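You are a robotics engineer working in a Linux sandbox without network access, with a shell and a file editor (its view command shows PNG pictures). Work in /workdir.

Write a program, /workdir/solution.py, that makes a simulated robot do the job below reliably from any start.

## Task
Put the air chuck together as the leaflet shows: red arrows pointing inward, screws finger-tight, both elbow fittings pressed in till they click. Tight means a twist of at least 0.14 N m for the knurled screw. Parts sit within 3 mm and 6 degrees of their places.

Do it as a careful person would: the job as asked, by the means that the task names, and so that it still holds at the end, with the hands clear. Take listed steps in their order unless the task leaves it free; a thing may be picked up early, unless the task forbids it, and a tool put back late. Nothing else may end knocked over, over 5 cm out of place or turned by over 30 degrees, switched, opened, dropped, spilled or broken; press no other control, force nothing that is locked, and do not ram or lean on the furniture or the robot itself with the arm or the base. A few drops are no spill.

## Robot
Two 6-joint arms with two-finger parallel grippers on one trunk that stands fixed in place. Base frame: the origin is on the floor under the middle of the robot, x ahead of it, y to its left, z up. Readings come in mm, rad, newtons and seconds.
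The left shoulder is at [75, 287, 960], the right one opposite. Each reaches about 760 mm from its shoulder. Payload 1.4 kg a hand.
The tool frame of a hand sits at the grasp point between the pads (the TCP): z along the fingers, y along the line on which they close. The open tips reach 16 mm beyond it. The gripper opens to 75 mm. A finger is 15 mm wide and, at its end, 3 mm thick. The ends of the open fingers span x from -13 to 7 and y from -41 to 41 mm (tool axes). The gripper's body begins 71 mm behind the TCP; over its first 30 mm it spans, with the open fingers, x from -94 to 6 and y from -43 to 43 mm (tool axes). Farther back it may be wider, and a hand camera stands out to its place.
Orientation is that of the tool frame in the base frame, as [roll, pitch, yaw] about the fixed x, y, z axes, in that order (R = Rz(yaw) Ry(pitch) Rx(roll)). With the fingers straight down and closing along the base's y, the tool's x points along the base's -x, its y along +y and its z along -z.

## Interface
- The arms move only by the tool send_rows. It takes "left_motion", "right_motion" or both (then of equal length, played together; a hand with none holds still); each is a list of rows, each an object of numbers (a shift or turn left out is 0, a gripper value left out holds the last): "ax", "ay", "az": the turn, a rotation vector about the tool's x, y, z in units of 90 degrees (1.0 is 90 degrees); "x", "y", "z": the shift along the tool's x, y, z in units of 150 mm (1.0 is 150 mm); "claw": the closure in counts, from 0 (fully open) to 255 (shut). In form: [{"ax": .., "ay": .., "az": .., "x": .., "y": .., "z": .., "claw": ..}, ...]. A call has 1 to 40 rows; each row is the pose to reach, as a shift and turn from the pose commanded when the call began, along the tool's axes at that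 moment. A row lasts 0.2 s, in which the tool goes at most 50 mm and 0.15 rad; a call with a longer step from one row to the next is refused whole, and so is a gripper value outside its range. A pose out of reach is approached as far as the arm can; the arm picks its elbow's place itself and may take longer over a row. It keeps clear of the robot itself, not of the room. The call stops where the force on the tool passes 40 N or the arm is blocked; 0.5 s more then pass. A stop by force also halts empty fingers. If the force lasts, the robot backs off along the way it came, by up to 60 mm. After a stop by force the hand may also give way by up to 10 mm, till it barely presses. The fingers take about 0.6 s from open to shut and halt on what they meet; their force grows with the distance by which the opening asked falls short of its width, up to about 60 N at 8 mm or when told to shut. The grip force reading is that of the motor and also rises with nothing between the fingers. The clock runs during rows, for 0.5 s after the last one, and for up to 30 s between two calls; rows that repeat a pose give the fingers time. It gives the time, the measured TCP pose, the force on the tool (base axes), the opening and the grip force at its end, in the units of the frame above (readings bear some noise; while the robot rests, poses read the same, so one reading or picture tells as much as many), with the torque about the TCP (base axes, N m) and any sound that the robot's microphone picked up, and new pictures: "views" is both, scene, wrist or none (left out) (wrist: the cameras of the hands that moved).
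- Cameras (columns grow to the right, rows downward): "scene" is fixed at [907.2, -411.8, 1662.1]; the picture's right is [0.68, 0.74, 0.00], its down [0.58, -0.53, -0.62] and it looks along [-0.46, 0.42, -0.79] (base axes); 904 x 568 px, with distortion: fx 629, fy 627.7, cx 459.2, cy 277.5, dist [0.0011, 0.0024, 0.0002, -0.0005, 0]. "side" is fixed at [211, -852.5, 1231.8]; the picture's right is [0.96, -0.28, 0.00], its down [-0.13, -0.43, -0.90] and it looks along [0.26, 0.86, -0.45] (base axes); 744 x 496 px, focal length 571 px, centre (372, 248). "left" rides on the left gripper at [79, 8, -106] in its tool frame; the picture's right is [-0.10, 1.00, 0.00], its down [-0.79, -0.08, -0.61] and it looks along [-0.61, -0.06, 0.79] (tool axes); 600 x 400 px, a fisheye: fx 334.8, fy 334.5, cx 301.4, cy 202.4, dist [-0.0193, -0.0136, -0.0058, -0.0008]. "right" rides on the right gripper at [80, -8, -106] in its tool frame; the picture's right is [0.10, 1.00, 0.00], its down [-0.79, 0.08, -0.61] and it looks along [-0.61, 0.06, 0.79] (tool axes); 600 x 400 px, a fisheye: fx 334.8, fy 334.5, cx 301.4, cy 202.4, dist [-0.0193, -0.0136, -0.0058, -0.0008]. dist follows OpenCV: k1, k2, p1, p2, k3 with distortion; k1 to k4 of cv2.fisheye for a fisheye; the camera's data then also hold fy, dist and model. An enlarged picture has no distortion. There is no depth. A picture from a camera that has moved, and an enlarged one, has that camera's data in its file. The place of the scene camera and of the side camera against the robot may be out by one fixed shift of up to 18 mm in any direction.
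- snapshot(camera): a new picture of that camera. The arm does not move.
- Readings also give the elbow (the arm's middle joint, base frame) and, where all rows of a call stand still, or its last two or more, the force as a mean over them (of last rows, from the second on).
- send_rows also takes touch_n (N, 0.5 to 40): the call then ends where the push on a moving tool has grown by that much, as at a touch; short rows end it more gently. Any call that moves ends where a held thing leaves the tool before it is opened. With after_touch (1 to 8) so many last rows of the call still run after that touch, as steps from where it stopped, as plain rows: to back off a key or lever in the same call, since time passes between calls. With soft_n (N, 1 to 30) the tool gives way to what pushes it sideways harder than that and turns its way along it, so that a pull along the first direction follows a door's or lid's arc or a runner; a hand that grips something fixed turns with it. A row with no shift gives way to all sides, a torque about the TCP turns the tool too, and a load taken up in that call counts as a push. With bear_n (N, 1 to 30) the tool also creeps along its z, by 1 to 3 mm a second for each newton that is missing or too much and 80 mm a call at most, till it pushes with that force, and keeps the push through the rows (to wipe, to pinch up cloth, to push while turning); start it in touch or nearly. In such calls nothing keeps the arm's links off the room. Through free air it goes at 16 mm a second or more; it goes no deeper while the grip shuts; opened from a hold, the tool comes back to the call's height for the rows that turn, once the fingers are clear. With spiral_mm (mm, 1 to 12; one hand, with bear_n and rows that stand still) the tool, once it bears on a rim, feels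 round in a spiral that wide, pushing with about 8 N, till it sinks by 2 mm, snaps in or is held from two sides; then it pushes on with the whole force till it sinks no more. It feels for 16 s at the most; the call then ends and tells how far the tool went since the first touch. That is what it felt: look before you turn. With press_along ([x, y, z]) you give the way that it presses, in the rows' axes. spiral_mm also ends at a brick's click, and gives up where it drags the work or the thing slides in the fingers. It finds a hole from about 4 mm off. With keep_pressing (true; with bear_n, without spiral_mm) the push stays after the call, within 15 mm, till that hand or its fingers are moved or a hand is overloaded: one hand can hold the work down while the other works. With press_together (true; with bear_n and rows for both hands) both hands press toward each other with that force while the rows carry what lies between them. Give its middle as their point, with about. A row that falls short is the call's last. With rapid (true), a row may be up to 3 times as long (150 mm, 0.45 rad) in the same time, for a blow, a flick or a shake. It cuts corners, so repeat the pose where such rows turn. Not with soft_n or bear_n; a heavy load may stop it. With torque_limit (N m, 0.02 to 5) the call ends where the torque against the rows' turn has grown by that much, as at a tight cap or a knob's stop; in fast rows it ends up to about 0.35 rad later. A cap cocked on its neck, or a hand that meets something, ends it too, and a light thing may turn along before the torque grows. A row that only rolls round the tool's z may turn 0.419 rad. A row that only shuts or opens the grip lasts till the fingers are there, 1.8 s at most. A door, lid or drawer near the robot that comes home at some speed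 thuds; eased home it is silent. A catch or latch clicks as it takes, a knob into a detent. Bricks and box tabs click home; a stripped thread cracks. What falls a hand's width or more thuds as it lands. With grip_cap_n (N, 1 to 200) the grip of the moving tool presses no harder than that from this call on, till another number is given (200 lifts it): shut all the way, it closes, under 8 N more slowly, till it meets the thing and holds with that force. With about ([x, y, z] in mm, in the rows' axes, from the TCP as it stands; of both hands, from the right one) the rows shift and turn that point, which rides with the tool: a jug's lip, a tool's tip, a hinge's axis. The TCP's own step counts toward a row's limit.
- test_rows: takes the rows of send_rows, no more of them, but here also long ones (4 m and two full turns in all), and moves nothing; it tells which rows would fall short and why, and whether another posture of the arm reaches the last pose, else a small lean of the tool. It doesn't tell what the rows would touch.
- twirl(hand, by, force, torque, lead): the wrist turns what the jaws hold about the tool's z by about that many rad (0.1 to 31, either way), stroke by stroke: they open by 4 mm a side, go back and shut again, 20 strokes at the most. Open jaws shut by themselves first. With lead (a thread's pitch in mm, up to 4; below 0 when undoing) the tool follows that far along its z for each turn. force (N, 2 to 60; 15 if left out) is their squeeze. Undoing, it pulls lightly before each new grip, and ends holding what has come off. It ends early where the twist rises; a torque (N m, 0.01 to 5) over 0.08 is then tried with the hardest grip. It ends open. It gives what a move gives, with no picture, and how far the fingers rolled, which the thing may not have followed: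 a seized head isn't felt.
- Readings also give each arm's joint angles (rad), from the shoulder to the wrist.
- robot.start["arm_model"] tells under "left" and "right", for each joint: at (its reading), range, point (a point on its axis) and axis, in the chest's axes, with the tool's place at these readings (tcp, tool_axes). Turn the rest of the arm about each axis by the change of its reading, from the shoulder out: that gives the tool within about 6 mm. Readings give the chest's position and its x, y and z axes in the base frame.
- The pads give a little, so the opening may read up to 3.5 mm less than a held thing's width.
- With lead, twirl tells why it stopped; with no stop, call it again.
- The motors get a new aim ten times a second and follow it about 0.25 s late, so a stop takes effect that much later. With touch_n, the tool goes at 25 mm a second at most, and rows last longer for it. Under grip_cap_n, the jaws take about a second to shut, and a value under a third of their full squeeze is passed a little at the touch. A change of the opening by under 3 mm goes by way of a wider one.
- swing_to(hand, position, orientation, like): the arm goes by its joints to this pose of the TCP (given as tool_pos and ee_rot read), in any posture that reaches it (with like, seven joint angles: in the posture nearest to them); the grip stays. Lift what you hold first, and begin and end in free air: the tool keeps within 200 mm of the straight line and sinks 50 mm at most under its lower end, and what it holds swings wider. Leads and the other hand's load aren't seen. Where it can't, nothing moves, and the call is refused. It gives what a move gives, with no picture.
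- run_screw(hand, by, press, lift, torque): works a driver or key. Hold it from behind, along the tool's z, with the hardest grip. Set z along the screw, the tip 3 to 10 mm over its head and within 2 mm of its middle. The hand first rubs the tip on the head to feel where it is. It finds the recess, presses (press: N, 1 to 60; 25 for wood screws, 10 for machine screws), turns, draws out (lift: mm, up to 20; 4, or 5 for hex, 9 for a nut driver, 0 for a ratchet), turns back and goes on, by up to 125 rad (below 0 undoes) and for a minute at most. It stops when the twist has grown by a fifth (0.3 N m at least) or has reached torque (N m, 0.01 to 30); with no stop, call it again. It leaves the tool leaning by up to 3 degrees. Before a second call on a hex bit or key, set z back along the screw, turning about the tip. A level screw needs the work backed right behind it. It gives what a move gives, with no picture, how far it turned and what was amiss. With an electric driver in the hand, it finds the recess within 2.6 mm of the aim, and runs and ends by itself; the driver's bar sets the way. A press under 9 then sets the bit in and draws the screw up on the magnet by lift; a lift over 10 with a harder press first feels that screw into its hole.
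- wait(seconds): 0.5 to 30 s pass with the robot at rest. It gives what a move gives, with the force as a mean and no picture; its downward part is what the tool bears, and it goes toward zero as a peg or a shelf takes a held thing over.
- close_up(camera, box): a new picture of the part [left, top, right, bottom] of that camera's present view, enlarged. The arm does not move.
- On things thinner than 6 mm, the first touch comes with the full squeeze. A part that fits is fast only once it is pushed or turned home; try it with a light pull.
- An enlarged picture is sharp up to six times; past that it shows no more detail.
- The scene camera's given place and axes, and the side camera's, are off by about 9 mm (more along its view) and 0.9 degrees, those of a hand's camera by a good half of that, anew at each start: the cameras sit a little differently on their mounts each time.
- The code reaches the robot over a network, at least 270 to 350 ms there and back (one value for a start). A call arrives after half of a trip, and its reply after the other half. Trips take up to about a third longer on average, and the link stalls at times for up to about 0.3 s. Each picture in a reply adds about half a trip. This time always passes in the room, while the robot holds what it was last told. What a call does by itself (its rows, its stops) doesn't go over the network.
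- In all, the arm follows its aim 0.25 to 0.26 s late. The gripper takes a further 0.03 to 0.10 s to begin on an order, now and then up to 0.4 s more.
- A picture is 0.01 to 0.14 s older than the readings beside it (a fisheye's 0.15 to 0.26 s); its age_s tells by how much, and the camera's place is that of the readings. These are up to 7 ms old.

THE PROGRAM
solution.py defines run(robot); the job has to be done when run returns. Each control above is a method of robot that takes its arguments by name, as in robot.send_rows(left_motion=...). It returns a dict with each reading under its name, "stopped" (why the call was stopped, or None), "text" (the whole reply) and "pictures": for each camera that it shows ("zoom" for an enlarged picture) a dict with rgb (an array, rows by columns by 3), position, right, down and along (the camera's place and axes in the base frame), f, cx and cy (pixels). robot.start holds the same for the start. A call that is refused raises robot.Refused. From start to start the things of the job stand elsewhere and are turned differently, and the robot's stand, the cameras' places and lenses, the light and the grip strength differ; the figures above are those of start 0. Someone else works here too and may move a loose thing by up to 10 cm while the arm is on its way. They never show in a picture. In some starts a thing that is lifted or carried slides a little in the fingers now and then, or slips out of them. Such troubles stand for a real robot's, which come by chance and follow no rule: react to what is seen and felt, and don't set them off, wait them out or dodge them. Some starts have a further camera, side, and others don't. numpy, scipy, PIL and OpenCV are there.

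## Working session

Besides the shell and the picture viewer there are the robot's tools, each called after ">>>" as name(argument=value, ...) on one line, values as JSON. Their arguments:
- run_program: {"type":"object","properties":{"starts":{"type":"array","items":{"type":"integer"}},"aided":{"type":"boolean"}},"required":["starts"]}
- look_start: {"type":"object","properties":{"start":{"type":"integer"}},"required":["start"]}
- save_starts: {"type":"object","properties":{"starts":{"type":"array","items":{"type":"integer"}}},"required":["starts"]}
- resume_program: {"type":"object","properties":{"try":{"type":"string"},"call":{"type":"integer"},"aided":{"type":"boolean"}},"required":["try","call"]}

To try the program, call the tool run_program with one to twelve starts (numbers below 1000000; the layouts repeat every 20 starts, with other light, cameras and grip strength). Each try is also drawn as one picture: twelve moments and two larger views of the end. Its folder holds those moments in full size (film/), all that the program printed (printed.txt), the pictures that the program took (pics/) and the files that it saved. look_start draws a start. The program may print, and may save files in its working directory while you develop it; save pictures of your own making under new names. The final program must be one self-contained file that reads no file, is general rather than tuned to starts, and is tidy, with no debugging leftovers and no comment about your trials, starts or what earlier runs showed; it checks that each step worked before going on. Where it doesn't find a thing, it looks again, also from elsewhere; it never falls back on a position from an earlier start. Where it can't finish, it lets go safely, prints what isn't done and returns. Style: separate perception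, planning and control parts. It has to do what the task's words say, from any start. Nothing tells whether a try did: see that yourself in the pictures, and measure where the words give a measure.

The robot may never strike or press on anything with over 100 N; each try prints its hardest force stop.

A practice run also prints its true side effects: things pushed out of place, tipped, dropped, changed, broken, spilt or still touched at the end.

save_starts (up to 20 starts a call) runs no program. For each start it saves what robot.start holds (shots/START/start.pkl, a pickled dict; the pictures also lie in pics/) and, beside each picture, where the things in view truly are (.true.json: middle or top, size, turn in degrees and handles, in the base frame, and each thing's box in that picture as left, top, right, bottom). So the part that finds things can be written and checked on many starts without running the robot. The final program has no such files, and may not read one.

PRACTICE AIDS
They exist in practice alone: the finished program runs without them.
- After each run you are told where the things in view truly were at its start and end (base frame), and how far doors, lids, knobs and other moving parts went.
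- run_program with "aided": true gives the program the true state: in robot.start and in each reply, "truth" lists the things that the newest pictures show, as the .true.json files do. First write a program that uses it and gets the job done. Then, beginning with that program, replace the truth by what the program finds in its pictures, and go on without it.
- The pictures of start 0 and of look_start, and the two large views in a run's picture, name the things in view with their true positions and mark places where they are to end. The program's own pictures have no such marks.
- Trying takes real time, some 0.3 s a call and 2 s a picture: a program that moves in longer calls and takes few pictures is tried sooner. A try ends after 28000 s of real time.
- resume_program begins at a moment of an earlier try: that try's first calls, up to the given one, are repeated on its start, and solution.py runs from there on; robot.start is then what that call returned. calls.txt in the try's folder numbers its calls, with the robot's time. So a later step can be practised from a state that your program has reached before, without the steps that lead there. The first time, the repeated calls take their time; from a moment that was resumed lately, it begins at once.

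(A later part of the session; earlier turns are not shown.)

```bash
cd /workdir; sed -n 1,150p src/g_cell.py; cat src/h_handle.py
```

```text
# ======================================================================================
# The work cell: both hands, what is known of the bench, and the ways to look and to travel
# ======================================================================================

BODY = Body()


def ring_of_points(centre, radius, heights=(0,)):
    a = np.arange(12) * np.pi / 6
    return np.vstack([centre + np.c_[radius * np.cos(a), radius * np.sin(a), np.full(12, z)] for z in heights])


class Cell:
    def __init__(self, robot):
        self.left, self.right = self.hands = Hand(robot, 'left'), Hand(robot, 'right')
        self.left.other, self.right.other = self.right, self.left
        self.body = flat(560, 0, 804)
        self.loose, self.fitted, self.missing = [], [], []

    def hand(self, side):
        return self.left if side == 'left' else self.right

    @property
    def models(self):
        return {hand.side: hand.model for hand in self.hands}

    def level(self, z):
        return self.body[2, 3] + z

    def solids(self, but=None):
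        """Everything known on the bench."""
        return [(BODY, self.body)] + [thing.solid for thing in self.fitted + self.loose if thing is not but]

    def miss(self, thing):
        self.loose.remove(thing)
        self.missing.append(thing)

    # ---- travelling

    def travel(self, hand, T, width=None, first=True):
        """Takes the tool to the pose T over everything on the bench; the other arm makes way if need be."""
        hand.fix = np.eye(4)
        points = Gripper(hand.width if width is None else width).hull(hand.model.mount)[::2]
        if hand.load:
            points = np.vstack([points, apply(hand.load.T, hand.load.kind.shape.edges(np.full(3, 300.0))[0])])
        solids = self.solids() + [level_solid(self.level(TRAY))]
        path = plan_path(hand.model, hand.q, within_limits(hand.joints(T)), points, solids)
        gaps = [balls_gap(arm_balls(hand.model, q, 75), hand.other.balls) for q in path[::2]]
        if first and not hand.other.load and (min(gaps) < min(gaps[0] - 3, ARM_GAP) or gaps[-1] < ARM_GAP):
            self.park(hand.other, first=False)
        hand.follow(path[1:], width, 0.5 if hand.load else 0.85)

    def park(self, hand, first=True):
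        if norm(hand.T[:3, 3] - self.lookout(hand)[:3, 3]) > 25 or hand.width < 70:
            self.travel(hand, self.lookout(hand), 75, first)

    def lookout(self, hand, out=330, aside=300, tilt=12):
        return pose((out, aside * hand.linkage.sign, self.level(156)), tool_turn(0, tilt))

    # ---- looking

    def view(self, hand, points):
        return View(hand.picture(points), hand.camera, hand.solids[:1] + hand.other.solids[:1])

    def register(self, hand, centre, radius, extra=()):
        """A view of the chuck round a point; the chuck's edges in it tell where the camera truly is."""
        view = self.view(hand, ring_of_points(centre, radius, (-0.3 * radius, 0.3 * radius)))
        covers = [thing for thing in self.fitted if thing.kind is COVER]
        chuck = Group([(BODY, np.eye(4))] + [(COVER.shape, inv(self.body) @ thing.T) for thing in covers])
        others = [thing.solid for thing in self.fitted if thing.kind is not COVER] + list(extra)
        others += hand.solids[1:] + hand.other.solids[1:]
        prior = prior_about(self.body, pose(centre), 2.0, 0.4)
        fit = fit_shape(view, chuck, self.body, prior, 2.5, others)
        if fit.share < 0.68:
            starts = search_shape(view, chuck, self.body, 10, (0,), 1.0, others, level=False)
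            fits = [fit_shape(view, chuck, self.body, prior / 4, 4, others, T) for T in starts]
            fit = max([fit, *fits], key=lambda f: f.share)
        correction = self.body @ inv(fit.T)
        say('  register', hand.side, 'share %.2f' % fit.share, fit.count, 'corr', apply(correction, centre) - centre, rotvec(correction) / DEG)  #DBG
        if fit.share > 0.5 and fit.count * fit.share > 28:
            hand.fix = correction @ hand.fix
            view.camera = hand.camera
            view.blockers = hand.solids[:1] + hand.other.solids[:1]
            view.chuck = (chuck, self.body)  #DBG
            return view
        shot('register', view, [(chuck, fit.T)], others)  #DBG
        raise NotSeen('the chuck is not recognised')

    def watch(self, watcher, shape, T, across=None, shunned=(), ranges=(210, 260, 320)):
        """Puts a hand's camera where it sees a part, if given then across the line of sight from another eye."""
        solids = self.solids() + watcher.other.solids[:1] + [level_solid(self.level(TRAY))]
        centres, radii = watcher.other.balls
        swept = np.vstack([centres + UP * z for z in (-15, 15, 45)]), np.tile(radii, 3)
        tool = plan_look(watcher.model, shape, T, solids, swept, across, shunned, ranges)
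        if tool is None:
            raise NotSeen('there is no place to watch from')
        say(' watch from', tool[:3, 3], heading_of(tool), 180 - tilt_of(tool))  #DBG
        self.travel(watcher, tool, 75)

    def sights(self, hand, thing):
        """Two views of a thing in the chuck: from where the cameras are if they see it, or else from new places."""
        shape, views, eyes = thing.kind.shape, [], []
        for tries, looker in enumerate([hand, hand.other, hand, hand, hand.other, hand]):
            try:
                if tries > 1:
                    self.park(looker.other)
                    self.watch(looker, shape, thing.T, views[0].camera[:3, 3] if views else None, eyes)
                eye, seen = looker.camera[:3, 3], apply(inv(looker.camera), thing.middle)
                hiding = self.solids(thing) + hand.solids + hand.other.solids
                if tries > 1 or (norm(seen[:2]) < 0.55 * seen[2] < 190 and share_shown(eye, shape, thing.T, hiding) > 0.6):
                    eyes.append(eye)
                    views.append(self.register(looker, thing.middle, max(shape.radius + 14, 65), [thing.solid]))
            except NotSeen:
                continue
            if len(views) == 2:
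                break
        if not views:
            raise NotSeen(f'the {thing.kind.name} cannot be looked at')
        return views

    # ---- calibration

    def sight_fingers(self, hand, calibration):
        """Finds where the camera sits on the hand from its own fingers."""
        T, info, mount = np.eye(4), spread(8, 0.5), hand.model.mount
        for width, span in ((75, 8), (25, 0)):
            hand.set_jaws(width)
            corners = [(0, -width / 2 - 22, 20), (0, width / 2 + 22, 20), (7, 0, -30), (16, 0, 32)]
            view = View(hand.picture(apply(hand.T, corners)), mount)
            offsets = {(a * 0.7 - c * 0.6, b, a * 0.6 + c * 0.8) for a in (-span, 0, span) for b in (-span, 0, span)
                       for c in (-span, 0, span)}
            fit = max((fit_shape(view, Fingertips(width), T, info, 2 + span / 2, start=shifted(T, d)) for d in offsets),
                      key=lambda f: f.share)
            say('tips', hand.side, width, fit.share, untwist(fit.T) * [1, 1, 1, 57, 57, 57])  #DBG
            if fit.share < 0.7:
                return False
            T, info = fit.T, info + fit.info
        calibration.add_seat(hand.side, inv(T) @ mount, info)
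        return True

    def sight_body(self, hand, calibration, span):
        """Adds a sighting of the chuck body, which may be span mm off its supposed place."""
        view = self.view(hand, ring_of_points(apply(self.body, (-10, 0, 0)), 85 + span / 2, (0, -35)))
        wide = span > 30
        starts = search_shape(view, BODY, self.body, span, range(-12, 13, 3) if wide else (-2, 0, 2), 4 if wide else 2,
                              keep=5 if wide else 3)
        fit = max((fit_shape(view, BODY, T, spread(15, 4), 8 if wide else 4) for T in starts), key=lambda f: f.share)
        say('body', hand.side, 'share %.2f' % fit.share, fit.count, 'off', untwist(inv(self.body) @ fit.T) * [1, 1, 1, 57, 57, 57])  #DBG


# ======================================================================================
# Handling: taking a part up, bringing it over its seat, and setting it in
# ======================================================================================


class Handler:
    def __init__(self, cell):
        self.cell = cell

    def look_at(self, hand, thing, span):
        """Measures a loose thing anew with the hand's own camera."""
        shape = thing.kind.shape
        view = self.cell.view(hand, ring_of_points(thing.middle, shape.radius + span + 4, (-12, 12)))
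        others = [level_solid(thing.ground - 1)] + self.cell.solids(thing)
        fit = refine(view, thing.kind, thing.T, others, span, 10 if span > 4 else 0, 3, 2 if thing.astray else 0.7)
        say(' look', thing.kind.name, 'share %.2f' % fit.share, fit.count, 'moved', fit.T[:3, 3] - thing.T[:3, 3], 'yaw %.1f' % yaw_of(fit.T))  #DBG
        shot('look', view, [(shape, fit.T)], others)  #DBG
        if fit.share < 0.5:
            self.cell.miss(thing)
            raise Failure(f'the {thing.kind.name} is not where it was')
        turn = norm(rotvec(fit.T @ inv(thing.T))) / DEG
        thing.update(fit, view.camera[:3, 3])
        if turn > 20:
            raise Failure(f'the {thing.kind.name} lies turned')

    def take(self, thing, move):
        """Grips a loose thing and lifts it."""
        cell, kind, hold, grip = self.cell, thing.kind, move.grip.hold, move.grip.T
        hand, opening = cell.hand(move.grip.side), hold.width + 2 * move.start.spare
        thing.T = planned = move.start.T

        def tool(lift=0.0):
            level = pose(thing.T[:3, 3], yawed(yaw_of(thing.T @ inv(planned))) @ planned[:3, :3])
            return shifted(level @ grip, UP * lift)

        cell.travel(hand, tool(55), min(opening + 20, 75))
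        self.look_at(hand, thing, 8)
        hand.move(tool(25), opening)
        for _ in range(4):
            hand.move(tool(), pace=0.2)
            self.look_at(hand, thing, 3)
            off = hand.T[:3, :3].T @ (tool()[:3, 3] - hand.T[:3, 3])
            say(' grasp off', off, rotvec(inv(hand.T) @ tool()) / DEG)  #DBG
            if norm(off) < 2.0:
                break
            hand.rise(6)
        hand.set_jaws(0, kind.squeeze)
        say(' gripped', hand.width)  #DBG
        if not hold.spans(hand.width):
            thing.astray = True
            cell.miss(thing)
            raise Failure(f'the {kind.name} is not in the fingers')
        cell.loose.remove(thing)
        seen = inv(hand.T) @ thing.T
        square = turned(inv(grip), [0, rotvec(seen @ grip)[1], 0], hold.tip)
        hand.load = Thing(kind, shifted(square, (apply(seen, hold.point) - hold.tip) * [1, 0, 1]))
        hand.rise(32)

    def set_down(self, hand, T, spare):
        """Stands the carried part on the bench at the pose T."""
        self.cell.travel(hand, shifted(T, UP * 16) @ inv(hand.load.T))
        hand.move(shifted(T, UP * 3) @ inv(hand.load.T), pace=0.15)
        hand.press(hand.load.middle, 1.2, 0.8 * bool(hand.load.kind.proud), (T - hand.carried)[:3, 3] * UP)
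        say(' set down', untwist(inv(T) @ hand.carried) * [1, 1, 1, 57, 57, 57])  #DBG
        hand.relax()
        thing = self.let_go(hand, spare, 35)
        thing.T, thing.handed = pose([*thing.T[:2, 3], T[2, 3]], T[:3, :3]), True
        self.cell.loose.append(thing)

    def both_views(self, hand, centre, radius):
        """Views of the carried part by its own camera and, if it finds the chuck from somewhere, by the other."""
        cell, watcher, eyes = self.cell, hand.other, []
        views = [cell.register(hand, centre, radius)]
        for tries in range(3):
            try:
                if tries:
                    cell.watch(watcher, hand.load.kind.shape, hand.carried, hand.camera[:3, 3], eyes)
                eyes.append(watcher.camera[:3, 3])
                return views + [cell.register(watcher, centre, radius)]
            except NotSeen:
                continue
        return views

    def measure(self, hand):
        """Measures the carried part against the chuck."""
        cell, load = self.cell, hand.load
        centre = apply(hand.carried, load.kind.shape.middle)
        radius = max(load.kind.shape.radius + 14, 55)
        views = self.both_views(hand, centre - UP * 8, radius)
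        for view in views:
            view.blockers = hand.solids[:1] + hand.other.solids[:1]
        prior = prior_about(hand.carried, hand.T @ pose(FINGERTIP), [2, 0.5, 2], [3, 3, 3] if load.kind.big else [1, 3, 1])
        starts = [hand.carried]
        fit = fit_shape(views, load.kind.shape, hand.carried, prior, 2.5, cell.solids())
        if fit.share < 0.65:
            starts = [shifted(turned(hand.carried, hand.T[:3, 1] * a * DEG, apply(hand.T, FINGERTIP)), hand.T[:3, :3] @ d)
                      for a in (-8, 0, 8) for d in ((0, 0, 0), (3, 0, 0), (-3, 0, 0), (0, 0, 3), (0, 0, -3))]
            fits = [fit_shape(views, load.kind.shape, hand.carried, prior / 4, 3, cell.solids(), T) for T in starts]
            fit = max([fit, *fits], key=lambda f: f.share)
        say(' measure share %.2f' % fit.share, fit.count, 'change', untwist(inv(hand.carried) @ fit.T) * [1, 1, 1, 57, 57, 57])  #DBG
        for view in views:  #DBG
            shot('measure', view, [(load.kind.shape, fit.T), view.chuck], cell.solids()[1:])  #DBG
        if fit.share < 0.4:
            raise Failure(f'the {load.kind.name} is not seen in the fingers')
        load.T = inv(hand.T) @ fit.T

    def landing(self, hand, foot, height):
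        """Where a point of the tool comes down to this height if the shoulder alone moves; and the Jacobian."""
        point = apply(hand.T, foot)
        J = hand.linkage.jacobian(hand.q + hand.model.values[:6], point)[:3]
        return point + J[:, 1] * (height - point[2]) / J[2, 1], J - np.outer(J[:, 1], J[2] / J[2, 1]), J

    def approach(self, hand, mouth, gap=5.0):
        """Brings the part gap mm over the pose mouth, on the line along which the shoulder alone lowers it."""
        for _ in range(3):
            J = hand.linkage.jacobian(hand.joints(mouth @ inv(hand.load.T)), mouth[:3, 3])[:3, 1]
            over = shifted(mouth, J / J[2] * gap)
            if hand.carried[2, 3] < over[2, 3] + 5:
                hand.rise(over[2, 3] + 8 - hand.carried[2, 3])
            hand.move(over @ inv(hand.load.T), pace=0.2)
            off, turn = self.errors(hand, mouth)
            say(' approach off', off, 'turn', turn, 'height %.1f' % (hand.carried[2, 3] - mouth[2, 3]))  #DBG
            if norm(off) < 3 and norm(turn) < 1.5 and hand.carried[2, 3] > mouth[2, 3] + 1.2:
                return

    def errors(self, hand, mouth):
        """By how much the part would miss the pose mouth: level shift (mm) and turn (degrees)."""
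        point = self.landing(hand, hand.load.T[:3, 3], mouth[2, 3])[0]
        return (mouth[:3, 3] - point)[:2], rotvec(mouth @ inv(hand.carried)) / DEG

    def trim(self, hand, mouth, play=0.7):
        """Turns two wrist joints a little, till the part would come down on the pose mouth."""
        for _ in range(4):
            off = self.errors(hand, mouth)[0]
            say('  trim off', off)  #DBG
            if norm(off) < play:
                return
            J = self.landing(hand, hand.load.T[:3, 3], mouth[2, 3])[1][:2, 3:5]
            step = np.linalg.solve(J.T @ J + 100 * np.eye(2), J.T @ off)
            step[np.abs(step) * np.linalg.norm(J, axis=0) < play / 2] = 0
            hand.nudge(np.r_[0, 0, 0, step, 0])

    def land(self, hand, height):
        """Lowers the part to this height with the shoulder alone."""
        J = self.landing(hand, hand.load.T[:3, 3], height)[2]
        hand.nudge(np.eye(6)[1] * (height - hand.carried[2, 3]) / J[2, 1], free=False)

    def enter(self, hand, mouth):
        """Sways the part on the rim of its seat; returns whether it has sunk in."""
        for sway in (0.4, 1.0, 1.8):
            off = (mouth - hand.carried)[:3, 3]
            hand.press(hand.load.T[:3, 3], 1.8, sway, [*off[:2], min(off[2], 0)])
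            say(' swayed', apply(inv(mouth), hand.carried[:3, 3]), rotvec(inv(mouth) @ hand.carried) / DEG)  #DBG
            if hand.carried[2, 3] < mouth[2, 3] - 2.2:
                return True
        return False

    def bed(self, hand, goal):
        """Pushes a part that has entered its seat down to the pose goal; returns whether it is there."""
        for force in (1.5, 2.5, 4.0):
            off = (goal - hand.carried)[:3, 3]
            hand.press(hand.load.T[:3, 3], force, 0.3 * force, [*off[:2], min(off[2], 0)])
            say(' bedded', apply(inv(goal), hand.carried[:3, 3]), rotvec(inv(goal) @ hand.carried) / DEG)  #DBG
            if hand.carried[2, 3] < goal[2, 3] + 1.5:
                break
        return hand.carried[2, 3] < goal[2, 3] + 2

    def snug(self, hand, goal, way):
        """Pushes a bedded part along a level way, against the wall that lies just beyond the pose goal."""
        for force in (1.5, 2.5, 4.0):
            missing = max((goal - hand.carried)[:3, 3] @ way, 0)
            hand.press(hand.load.T[:3, 3], 0.7, shift=way * (missing + 2.5), aside=way * force)
            say(' snug', apply(inv(goal), hand.carried[:3, 3]), rotvec(inv(goal) @ hand.carried) / DEG)  #DBG
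            if (goal - hand.carried)[:3, 3] @ way < 0:
                return

    def stop_short(self, hand, seat, hold):
        """The pose in which the part is let go: with its far side in the seat, and the fingers just over the chuck."""
        if not hold.short:
            return seat
        short = hold.short + hold.point[2] - apply(inv(hand.load.T), hold.tip)[2]
        far = apply(seat, -hold.point * [1, 1, 0])
        return turned(seat, np.cross(unit(seat[:3, 3] - far), UP) * max(short, 0) / (2 * norm(hold.point[:2])), far)

    def insert(self, hand, seat, hold):
        """Sets the carried part into its seat, as far as the fingers let it go without force."""
        cell, kind, snug = self.cell, hand.load.kind, seat[:3, :3] @ hold.snug
        rim = cell.level(0) if kind is SPRING else seat[2, 3] + kind.depth
        over = shifted(self.stop_short(hand, seat, hold), UP * (rim - seat[2, 3] + 16) - snug)
        cell.travel(hand, over @ inv(hand.load.T))
        cell.watch(hand.other, kind.shape, hand.carried, hand.camera[:3, 3])
        for _ in range(4):
            self.measure(hand)
            goal = self.stop_short(hand, seat, hold)
            mouth = shifted(goal, UP * kind.depth - snug)
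            self.approach(hand, mouth)
            if kind is SPRING:
                cell.register(hand, apply(hand.carried, (0, 0, 45)), 70)
            else:
                self.measure(hand)
            self.trim(hand, mouth)
            self.land(hand, mouth[2, 3] - 1.5)
            say(' landed', apply(inv(mouth), hand.carried[:3, 3]), rotvec(inv(goal) @ hand.carried) / DEG)  #DBG
            done = self.enter(hand, mouth) and self.bed(hand, shifted(goal, UP * kind.proud))
            if done and snug.any():
                self.snug(hand, goal, unit(snug))
            hand.relax()
            if done:
                return
            hand.rise(over[2, 3] - hand.carried[2, 3])
        raise Failure(f'the {kind.name} does not go in')

    def click_in(self, hand):
        """Pushes a fitting that stands in its port harder and harder, till it clicks."""
        hand.heard = ''
        for force in (12, 15, 19, 24):
            reply = hand.press(hand.load.T[:3, 3], force)
            say(' click?', force, apply(inv(self.cell.body), hand.carried[:3, 3]), reply[hand.side + '_force'], hand.heard)  #DBG
            hand.relax()
            if 'snap' in hand.heard or 'click' in hand.heard:
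                return
        raise Failure('the fitting does not click')

    def let_go(self, hand, spare, rise):
        """Opens the fingers by spare mm a side and lifts them off; returns the thing as it was let go."""
        thing = Thing(hand.load.kind, hand.carried)
        hand.load = None
        hand.relax()
        hand.set_jaws(hand.width + 1 + 2 * spare)
        hand.rise(rise)
        return thing

    def withdraw(self, hand):
        """Brings a hand up and out of trouble, with the part that it holds."""
        if hand.adrift:
            hand.anchor()
        if hand.shut and not hand.load:
            hand.set_jaws(hand.width + 9)
        lowest = min(apply(hand.T, FINGERTIP)[2], hand.carried[2, 3] if hand.load else np.inf)
        if lowest < self.cell.level(35):
            hand.rise(min(self.cell.level(40) - lowest, 70))

    def inspect(self, hand, thing):
        """Measures a thing at its seat from two sides; if it is out of place, then as it lies."""
        cell, kind = self.cell, thing.kind
        views, others = cell.sights(hand, thing), cell.solids(thing)
        starts = [shifted(thing.T, UP * z) for z in np.arange(0, kind.depth + 2, 2.5)]
        if kind is SLIDE:
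            starts += [thing.T @ flat(x, 0, 0, yaw) for x in (0, -4, -8) for yaw in (0, 180)]
        fit = max((fit_part(views, kind, T, spread(2, 3), 2.5, others) for T in starts), key=lambda f: f.share)
        say(' INSPECT', kind.name, len(views), 'share %.2f' % fit.share, fit.count, untwist(inv(thing.T) @ fit.T) * [1, 1, 1, 57, 57, 57])  #DBG
        for view in views:  #DBG
            shot('inspect', view, [(kind.shape, fit.T), view.chuck], others[1:])  #DBG
        if fit.share < 0.55:
            cell.miss(thing)
            raise Failure(f'the {kind.name} is not seen at its seat')
        return fit.T
```

```bash
cd /workdir; cat src/h_screw.py; cat src_023/i_job.py; cat dev/h.py dev/x9.py dev/build.py; cat dev/L
```

```text
class Screwing:
    """Runs the knurled screw in the seat T down with the fingers, stroke by stroke, till it is tight."""

    HOLD, OPEN = Hold((0, 0, 23), 0, 20), 29
    TIGHT = 0.18

    def __init__(self, cell, T):
        self.cell, self.T = cell, T
        strokes = plan_strokes(cell.models, self.HOLD, T, cell.solids())
        say('strokes', strokes)  #DBG
        if strokes is None:
            raise Failure('there is no room to turn the screw')
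        side, tilt, self.first, self.last = strokes
        self.hand, self.grip = cell.hand(side), grip_pose(self.HOLD, tilt)

    def tool(self, heading):
        return pose(self.T[:3, 3], yawed(heading)) @ self.grip

    def arc(self, heading):
        """Joint angles round the screw, from where the hand is to this heading."""
        now = heading_of(self.hand.T)
        headings = np.linspace(now, heading, int(abs(heading - now) / 5) + 2)[1:]
        return [within_limits(self.hand.joints(self.tool(h))) for h in headings]

    def height(self):
        """How far the screw stands above its seat; None if it does not show."""
        cell, shape = self.cell, SCREW.shape
        try:
            view = cell.register(self.hand, apply(self.T, (0, 0, 15)), 55, [(shape, self.T)])
        except NotSeen:
            return None
        fits = [fit_shape(view, shape, shifted(self.T, UP * z), spread([0.3, 0.3, 3], 1), 2.5, cell.solids())
                for z in (0, 3, 6)]
        fit = max(fits, key=lambda f: f.share)
        say('  screw at %.2f' % fit.share, apply(inv(self.T), fit.T[:3, 3]))  #DBG
        if fit.share < 0.65: shot('screw', view, [(shape, fit.T), view.chuck])  #DBG
        return fit.T[2, 3] - self.T[2, 3] if fit.share > 0.5 else None

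    def turn(self, start, end, pace, **options):
        """Grips the head and turns it between two headings; returns the twist read, or None if stopped."""
        hand = self.hand
        hand.poise(self.tool(start))
        hand.set_jaws(0)
        try:
            twist = hand.wring(self.arc(end), 2.0, pace, **options)
        except Stopped:
            twist = None
        say(' turn', start, '%.0f' % heading_of(hand.T), 'width', hand.width, 'twist', twist, apply(hand.T, FINGERTIP) - apply(self.T, self.HOLD.point))  #DBG
        hand.relax()
        hand.set_jaws(self.OPEN)
        return twist

    def is_tight(self):
        """Compares the twist of a short turn of the head with that of the same turn with open fingers."""
        hand, start = self.hand, (self.first + self.last) / 2 + 10
        hand.follow(self.arc(start))
        idle = hand.wring(self.arc(start - 20), 0.0, 0.2)
        hand.follow(self.arc(start))
        twist = self.turn(start, start - 20, 0.2)
        say(' proof', idle, twist)  #DBG
        return twist is not None and twist - idle > self.TIGHT

    def run_down(self):
        cell, hand = self.cell, self.hand
        cell.park(hand.other)
        cell.travel(hand, shifted(self.tool(self.first), UP * 22), self.OPEN)
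        hand.move(self.tool(self.first), pace=0.2)
        stopped = False
        for _ in range(26):
            height = self.height()
            if stopped if height is None else height < (0.7 if stopped else 0.15):
                if self.is_tight():
                    hand.rise(25)
                    return
                hand.follow(self.arc(self.first))
            stopped = self.turn(self.first, self.last, 0.7, torque_limit=0.18) is None
            hand.follow(self.arc(self.first))
        raise Failure('the screw does not get tight')


# ======================================================================================
# The job
# ======================================================================================

# The leaflet's steps: each part with its seat, in the frame of the chuck body.
SEATS = ([(SPRING, flat(*at, -49)) for at in Body.POCKETS]
         + [(PISTON, flat(0, 0, -29))]
         + [(SLIDE, flat(0, 0, 0, yaw) @ flat(41.2, 0, Body.NOTCH)) for yaw in (90, -90)]
         + [(RING, flat(0, 0, Body.STEP)), (COVER, flat(0, 0, 0))]
         + [(SCREW, flat(*at, -7)) for at in Body.SCREW_HOLES]
         + [(BLOCK, flat(0, 0, 0, yaw) @ flat(42, 0, 5)) for yaw in (0, 90, -90, 180)]
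         + [(ELBOW, flat(*at, Body.MANIFOLD)) for at in Body.PORTS])


class Job:
    def __init__(self, cell):
        self.cell, self.handler = cell, Handler(cell)

    def find(self, kind):
        """The loose part of this kind that lies nearest to the middle."""
        cell = self.cell
        for station in (None, (330, 300, 12), (380, 220, 20), (360, 380, 8)):
            if station:
                for hand in cell.hands:
                    cell.survey(hand, [kind], station)
            things = [thing for thing in cell.loose if thing.kind is kind]
            if things:
                return min(things, key=lambda thing: abs(thing.T[1, 3]))
        raise Failure(f'no loose {kind.name} is found')

    def plan(self, thing, goal):
        """The next move that takes a thing toward the pose goal."""
        cell, kind = self.cell, thing.kind
        near = cell.solids(thing)
        start = Place(kind, thing.T, near + [level_solid(thing.ground)], 30)
        seat = Place(kind, goal, near, kind.depth + (55 if kind is SPRING else 14), seat=True)
        bench = near + [level_solid(cell.level(Body.BENCH)), (Slab(110), pose((0, 0, cell.level(TRAY))))]
        spots = [Place(kind, flat(cell.body[0, 3] - 185, 0, cell.level(Body.BENCH), yaw), bench, 30)
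                 for yaw in range(0, kind.period or 1, 15)] if kind in (SPRING, SLIDE, BLOCK) else []
        grips = all_grips(cell.models, kind, range(0, 57, 4))
        for most in (0, 1, 2) if thing.handed else (1, 2):
            move = plan_route(grips, start, seat, spots if most else [], most)
            if move:
                g = move.grip; say('PLAN', kind.name, g.side, move.last, 'tilt %.0f hd %.0f %.0f' % (180 - tilt_of(g.T), heading_of(move.start.T @ g.T), heading_of(move.end.T @ g.T)), g.hold.point, g.hold.width, 'spare %.1f %.1f' % (move.start.spare, move.end.spare))  #DBG
                return move
        raise Failure(f'no grip takes the {kind.name} to its seat')

    def advance(self, kind, goal):
        """Makes one move; returns the part if it is then in its seat."""
        cell, handler = self.cell, self.handler
        thing = self.find(kind)
        move = self.plan(thing, goal)
        hand = cell.hand(move.grip.side)
        self.origin = move.start
        handler.take(thing, move)
        if not move.last:
            handler.set_down(hand, move.end.T, move.end.spare)
            return None
        handler.insert(hand, move.end.T, move.grip.hold)
        if kind is ELBOW:
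            handler.click_in(hand)
        thing = handler.let_go(hand, move.end.spare, kind.depth + (50 if kind is SPRING else 25))
        thing.T = move.end.T
        if kind is SCREW:
            Screwing(cell, thing.T).run_down()
        fit = handler.inspect(hand, thing)
        cell.fitted.append(thing)
        return thing

    def recover(self):
        cell = self.cell
        for hand in cell.hands:
            if hand.load and hand.width < min(hold.width for hold in hand.load.kind.holds) - 3:
                say('LOST', hand.load.kind.name, hand.carried[:3, 3], apply(inv(cell.body), hand.carried[:3, 3]), hand.heard)  #DBG
                lost, hand.load = hand.carried, None
                hand.rise(30, 75)
                cell.park(hand); cell.park(hand.other); checkpoint(cell, 'lost%d' % _N['calls']); hand.robot.snapshot(camera='scene')  #DBG
                for h in cell.hands:  #DBG
                    try: cell.watch(h, BLOCK.shape, pose([*lost[:2, 3], cell.level(TRAY)])); shot('lost', cell.view(h, ring_of_points(np.array([*lost[:2, 3], cell.level(TRAY)]), 110)), []); cell.park(h)  #DBG
                    except Failure: pass  #DBG
            elif hand.load:
                hand.rise(30)
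                checkpoint(cell, 'held%d' % _N['calls'])  #DBG
                self.handler.set_down(hand, self.origin.T, self.origin.spare)
            else:
                hand.rise(30)
        cell.survey(cell.left, KINDS[:4])
        cell.survey(cell.right, KINDS[4:])

    def fit(self, kind, seat):
        for _ in range(6):
            try:
                if self.advance(kind, self.cell.body @ seat):
                    return
            except Failure as failure:
                say('FAILURE', failure)  #DBG
                if 'no loose' in str(failure) or 'no grip' in str(failure): break  #DBG
                self.recover()
        raise Failure(f'the {kind.name} could not be fitted')


# ---- development harness (not part of the final program)
import pickle,traceback,base64,zlib,time as _time,os
np.set_printoptions(precision=2,suppress=True,linewidth=220)
_f=open('log.txt','w');_N=dict(calls=0,t=0,pic=0,t0=_time.time());VIEWS=[];TRACE=[]
def say(*a,sep=' '): print('[%d %.0f]'%(_N['calls'],_N['t']),*a,sep=sep,file=_f,flush=True)
class Counted:
    def __init__(s,r): s.r=r;s.start=r.start
    def __getattr__(s,k):
        if k.startswith('__'): raise AttributeError(k)
        def call(**kw):
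            _N['calls']+=1;r=getattr(s.r,k)(**kw);_N['t']=r.get('t',_N['t'])
            odd=[l for l in r.get('text','').splitlines() if not l.startswith(('t:','left_','right_','chest ','left joints','right joints'))]
            if odd and k not in('close_up','snapshot'): say('TEXT',str(odd).replace('; the commanded pose is now the measured one',''))
            return r
        return call
def shot(tag,view,items,others=()):
    _N['pic']+=1;im=np.ascontiguousarray(np.clip((view.rgb/255.)**.75*255,0,255).astype('u1'))
    for it,col in zip(items,[(255,0,255),(0,255,0)]+[(0,255,255),(255,255,0)]*20):
        P,D,W=visible_edges(view,*it,[i for i in items if i is not it]+list(others))
        for u in view.project(apply(it[1],P)): cv2.circle(im,(int(u[0]*16),int(u[1]*16)),13,col,-1,cv2.LINE_AA,4)
    cv2.imwrite('s%03d.jpg'%_N['pic'],im[...,::-1],[cv2.IMWRITE_JPEG_QUALITY,85]);say('   shot',_N['pic'],tag)
    pk=lambda L:[(type(s).__name__,getattr(s,'width',None),T) for s,T in L]
    VIEWS.append(dict(n=_N['pic'],tag=tag,jpg=cv2.imencode('.jpg',view.rgb,[cv2.IMWRITE_JPEG_QUALITY,95])[1].tobytes(),f=view.f,centre=view.centre,camera=view.camera,blockers=pk(view.blockers),items=pk(items),others=pk(others)))
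_HK=('q','aim','leads','way','fix','width')
def _th(t): return t and (t.kind.name,{k:v for k,v in vars(t).items() if k!='kind'})
def _un(t):
    if not t: return None
    o=Thing([k for k in KINDS if k.name==t[0]][0],None);vars(o).update(t[1]);return o
def checkpoint(cell,name):
    s=dict(calls=_N['calls'],cell={k:v for k,v in vars(cell).items() if k not in('left','right','hands','loose','fitted')},loose=[_th(t) for t in cell.loose],fitted=[_th(t) for t in cell.fitted],
        hands=[dict({k:getattr(h,k) for k in _HK},lens=h.lens,frame=h.frame,mount=h.model.nominal_mount,values=h.model.values,load=_th(h.load)) for h in cell.hands])
    pickle.dump(s,open('cp_%s.pkl'%name,'wb'));say('CHECKPOINT',name,'real %.0f cpu %.0f'%(_time.time()-_N['t0'],_time.process_time()))
def restore(robot):
    global CPNAME
    L={k:pickle.loads(zlib.decompress(base64.b64decode(v))) for k,v in STATE.items()}
    CPNAME=min(L,key=lambda k:sum(norm(d['q']-np.delete(robot.start[side+'_joint angles'],2)) for side,d in zip(('left','right'),L[k]['hands'])))
    s=L[CPNAME];cell=Cell.__new__(Cell);vars(cell).update(s['cell']);_N['calls']=s['calls'];hs=[]
    for side,d in zip(('left','right'),s['hands']):
        h=Hand.__new__(Hand);h.robot,h.side=robot,side;h.model=ArmModel(side,d['mount']);h.model.values=d['values'];h.linkage=h.model.linkage;h.lens,h.frame=d['lens'],d['frame']
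        for k in _HK: setattr(h,k,d[k])
        h.load=_un(d['load']);h.heard='';hs.append(h)
    cell.left,cell.right=cell.hands=tuple(hs);hs[0].other,hs[1].other=hs[1],hs[0]
    cell.loose=[_un(t) for t in s['loose']];cell.fitted=[_un(t) for t in s['fitted']];return cell
def run(robot):
    robot=Counted(robot)
    try: exp(restore(robot) if STATE else Cell(robot))
    except Exception: say(traceback.format_exc());print(traceback.format_exc().splitlines()[-1])
    pickle.dump(TRACE,open('trace.pkl','wb'));pickle.dump(VIEWS,open('views.pkl','wb'))
def weigh(hand):
    if not WEIGH: return
    F=[]
    for d in(14,-14):
        T=shifted(hand.T,UP*d);hand.move(T,free=False,pace=.15);r=hand.play([hand.aim]*3);F.append((r[hand.side+'_force'][2],hand.T[2,3]-T[2,3]))
    say(' WEIGH',hand.load.kind.name,np.array(F).T)
WEIGH=False
STARTS={0: [255.1, 95.4, 1013.3], 1: [272.1, 451.2, 1012.4], 2: [319.5, 103.8, 986.2], 3: [245.3, 115.1, 1021.5], 4: [307.0, 138.7, 1014.7], 5: [302.6, 139.8, 985.9], 6: [267.3, 459.1, 1025.2], 7: [311.4, 118.8, 986.5], 8: [301.7, 143.2, 1015.6], 9: [264.7, 455.9, 982.5], 10: [301.5, 150.0, 1006.3], 11: [309.8, 124.8, 986.4], 12: [310.0, 123.6, 985.8], 13: [317.4, 108.7, 986.0], 14: [303.5, 140.8, 985.2], 15: [266.7, 459.3, 1028.3], 16: [300.3, 132.7, 986.1], 17: [258.8, 81.7, 1024.4], 18: [304.9, 134.3, 985.9], 19: [314.4, 117.3, 985.9]}
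def which(robot): return min(STARTS,key=lambda k:norm(np.array(STARTS[k])-robot.start['left_tool_pos']))
def exp(cell):
    if not STATE:
        cell.calibrate();cell.survey(cell.left,KINDS[:4]);cell.survey(cell.right,KINDS[4:]);checkpoint(cell,'survey')
    J=Job(cell);bad=[]
    for i in range(18):
        say('=== SEAT',i)
        try: J.fit(*SEATS[i])
        except Failure as e:
            say('GIVEUP',i,e);bad.append(i)
            if any(h.load for h in cell.hands): break
            if i==7: break
        checkpoint(cell,'done%d'%i)
    for h in cell.hands: cell.park(h)
    print('not done',bad)
"""build.py [files] [cp=runs/X/cp_name.pkl] | final"""
import sys,glob,base64,zlib,pickle
src=''.join(open(f).read() for f in sorted(glob.glob('/workdir/src/*.py')));state={}
if sys.argv[1:]==['final']: src=''.join(l for l in src.splitlines(True) if not l.rstrip().endswith('#DBG'))
else:
    src+=open('/workdir/dev/h.py').read()
    for f in sys.argv[1:]:
        if f.startswith('cp='):
            raw=open(f[3:],'rb').read();state[f[3:]]=base64.b64encode(zlib.compress(raw)).decode();print(f,'resume at call',pickle.loads(raw)['calls'])
        else: src+='\n'+open(f).read()
    src+='\nSTATE=%r\n'%state
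open('/workdir/solution.py','w').write(src);compile(src,'solution.py','exec');print(len(src.splitlines()),'lines')
#!/bin/bash
# L run [from-pattern] [extra exclude] ; N=lines
sed -n "/${2:-CHECKPOINT survey}/,\$p" /workdir/runs/$1/log.txt | grep -Ev "TEXT \['stops so far: [0-9]+, the hardest at [0-9]+ N'\]|${KEEP:-follow|nudge|shot|route cost|watch from}|^ |^Trace|^<run|^\$${3:+|$3}" | sed -E "s/ +/ /g; s/\[ /[/g; s/^\[([0-9]+) [0-9]+\]/\1/; s/'stops so far: [0-9]+, the hardest at [0-9]+ N', //; s/the force on the tool passed its limit at/force/; s/ \(the readings are from after the stop\)//; s/; the commanded pose is now the measured one//" | cut -c1-${W:-170} | head -${N:-60}
```

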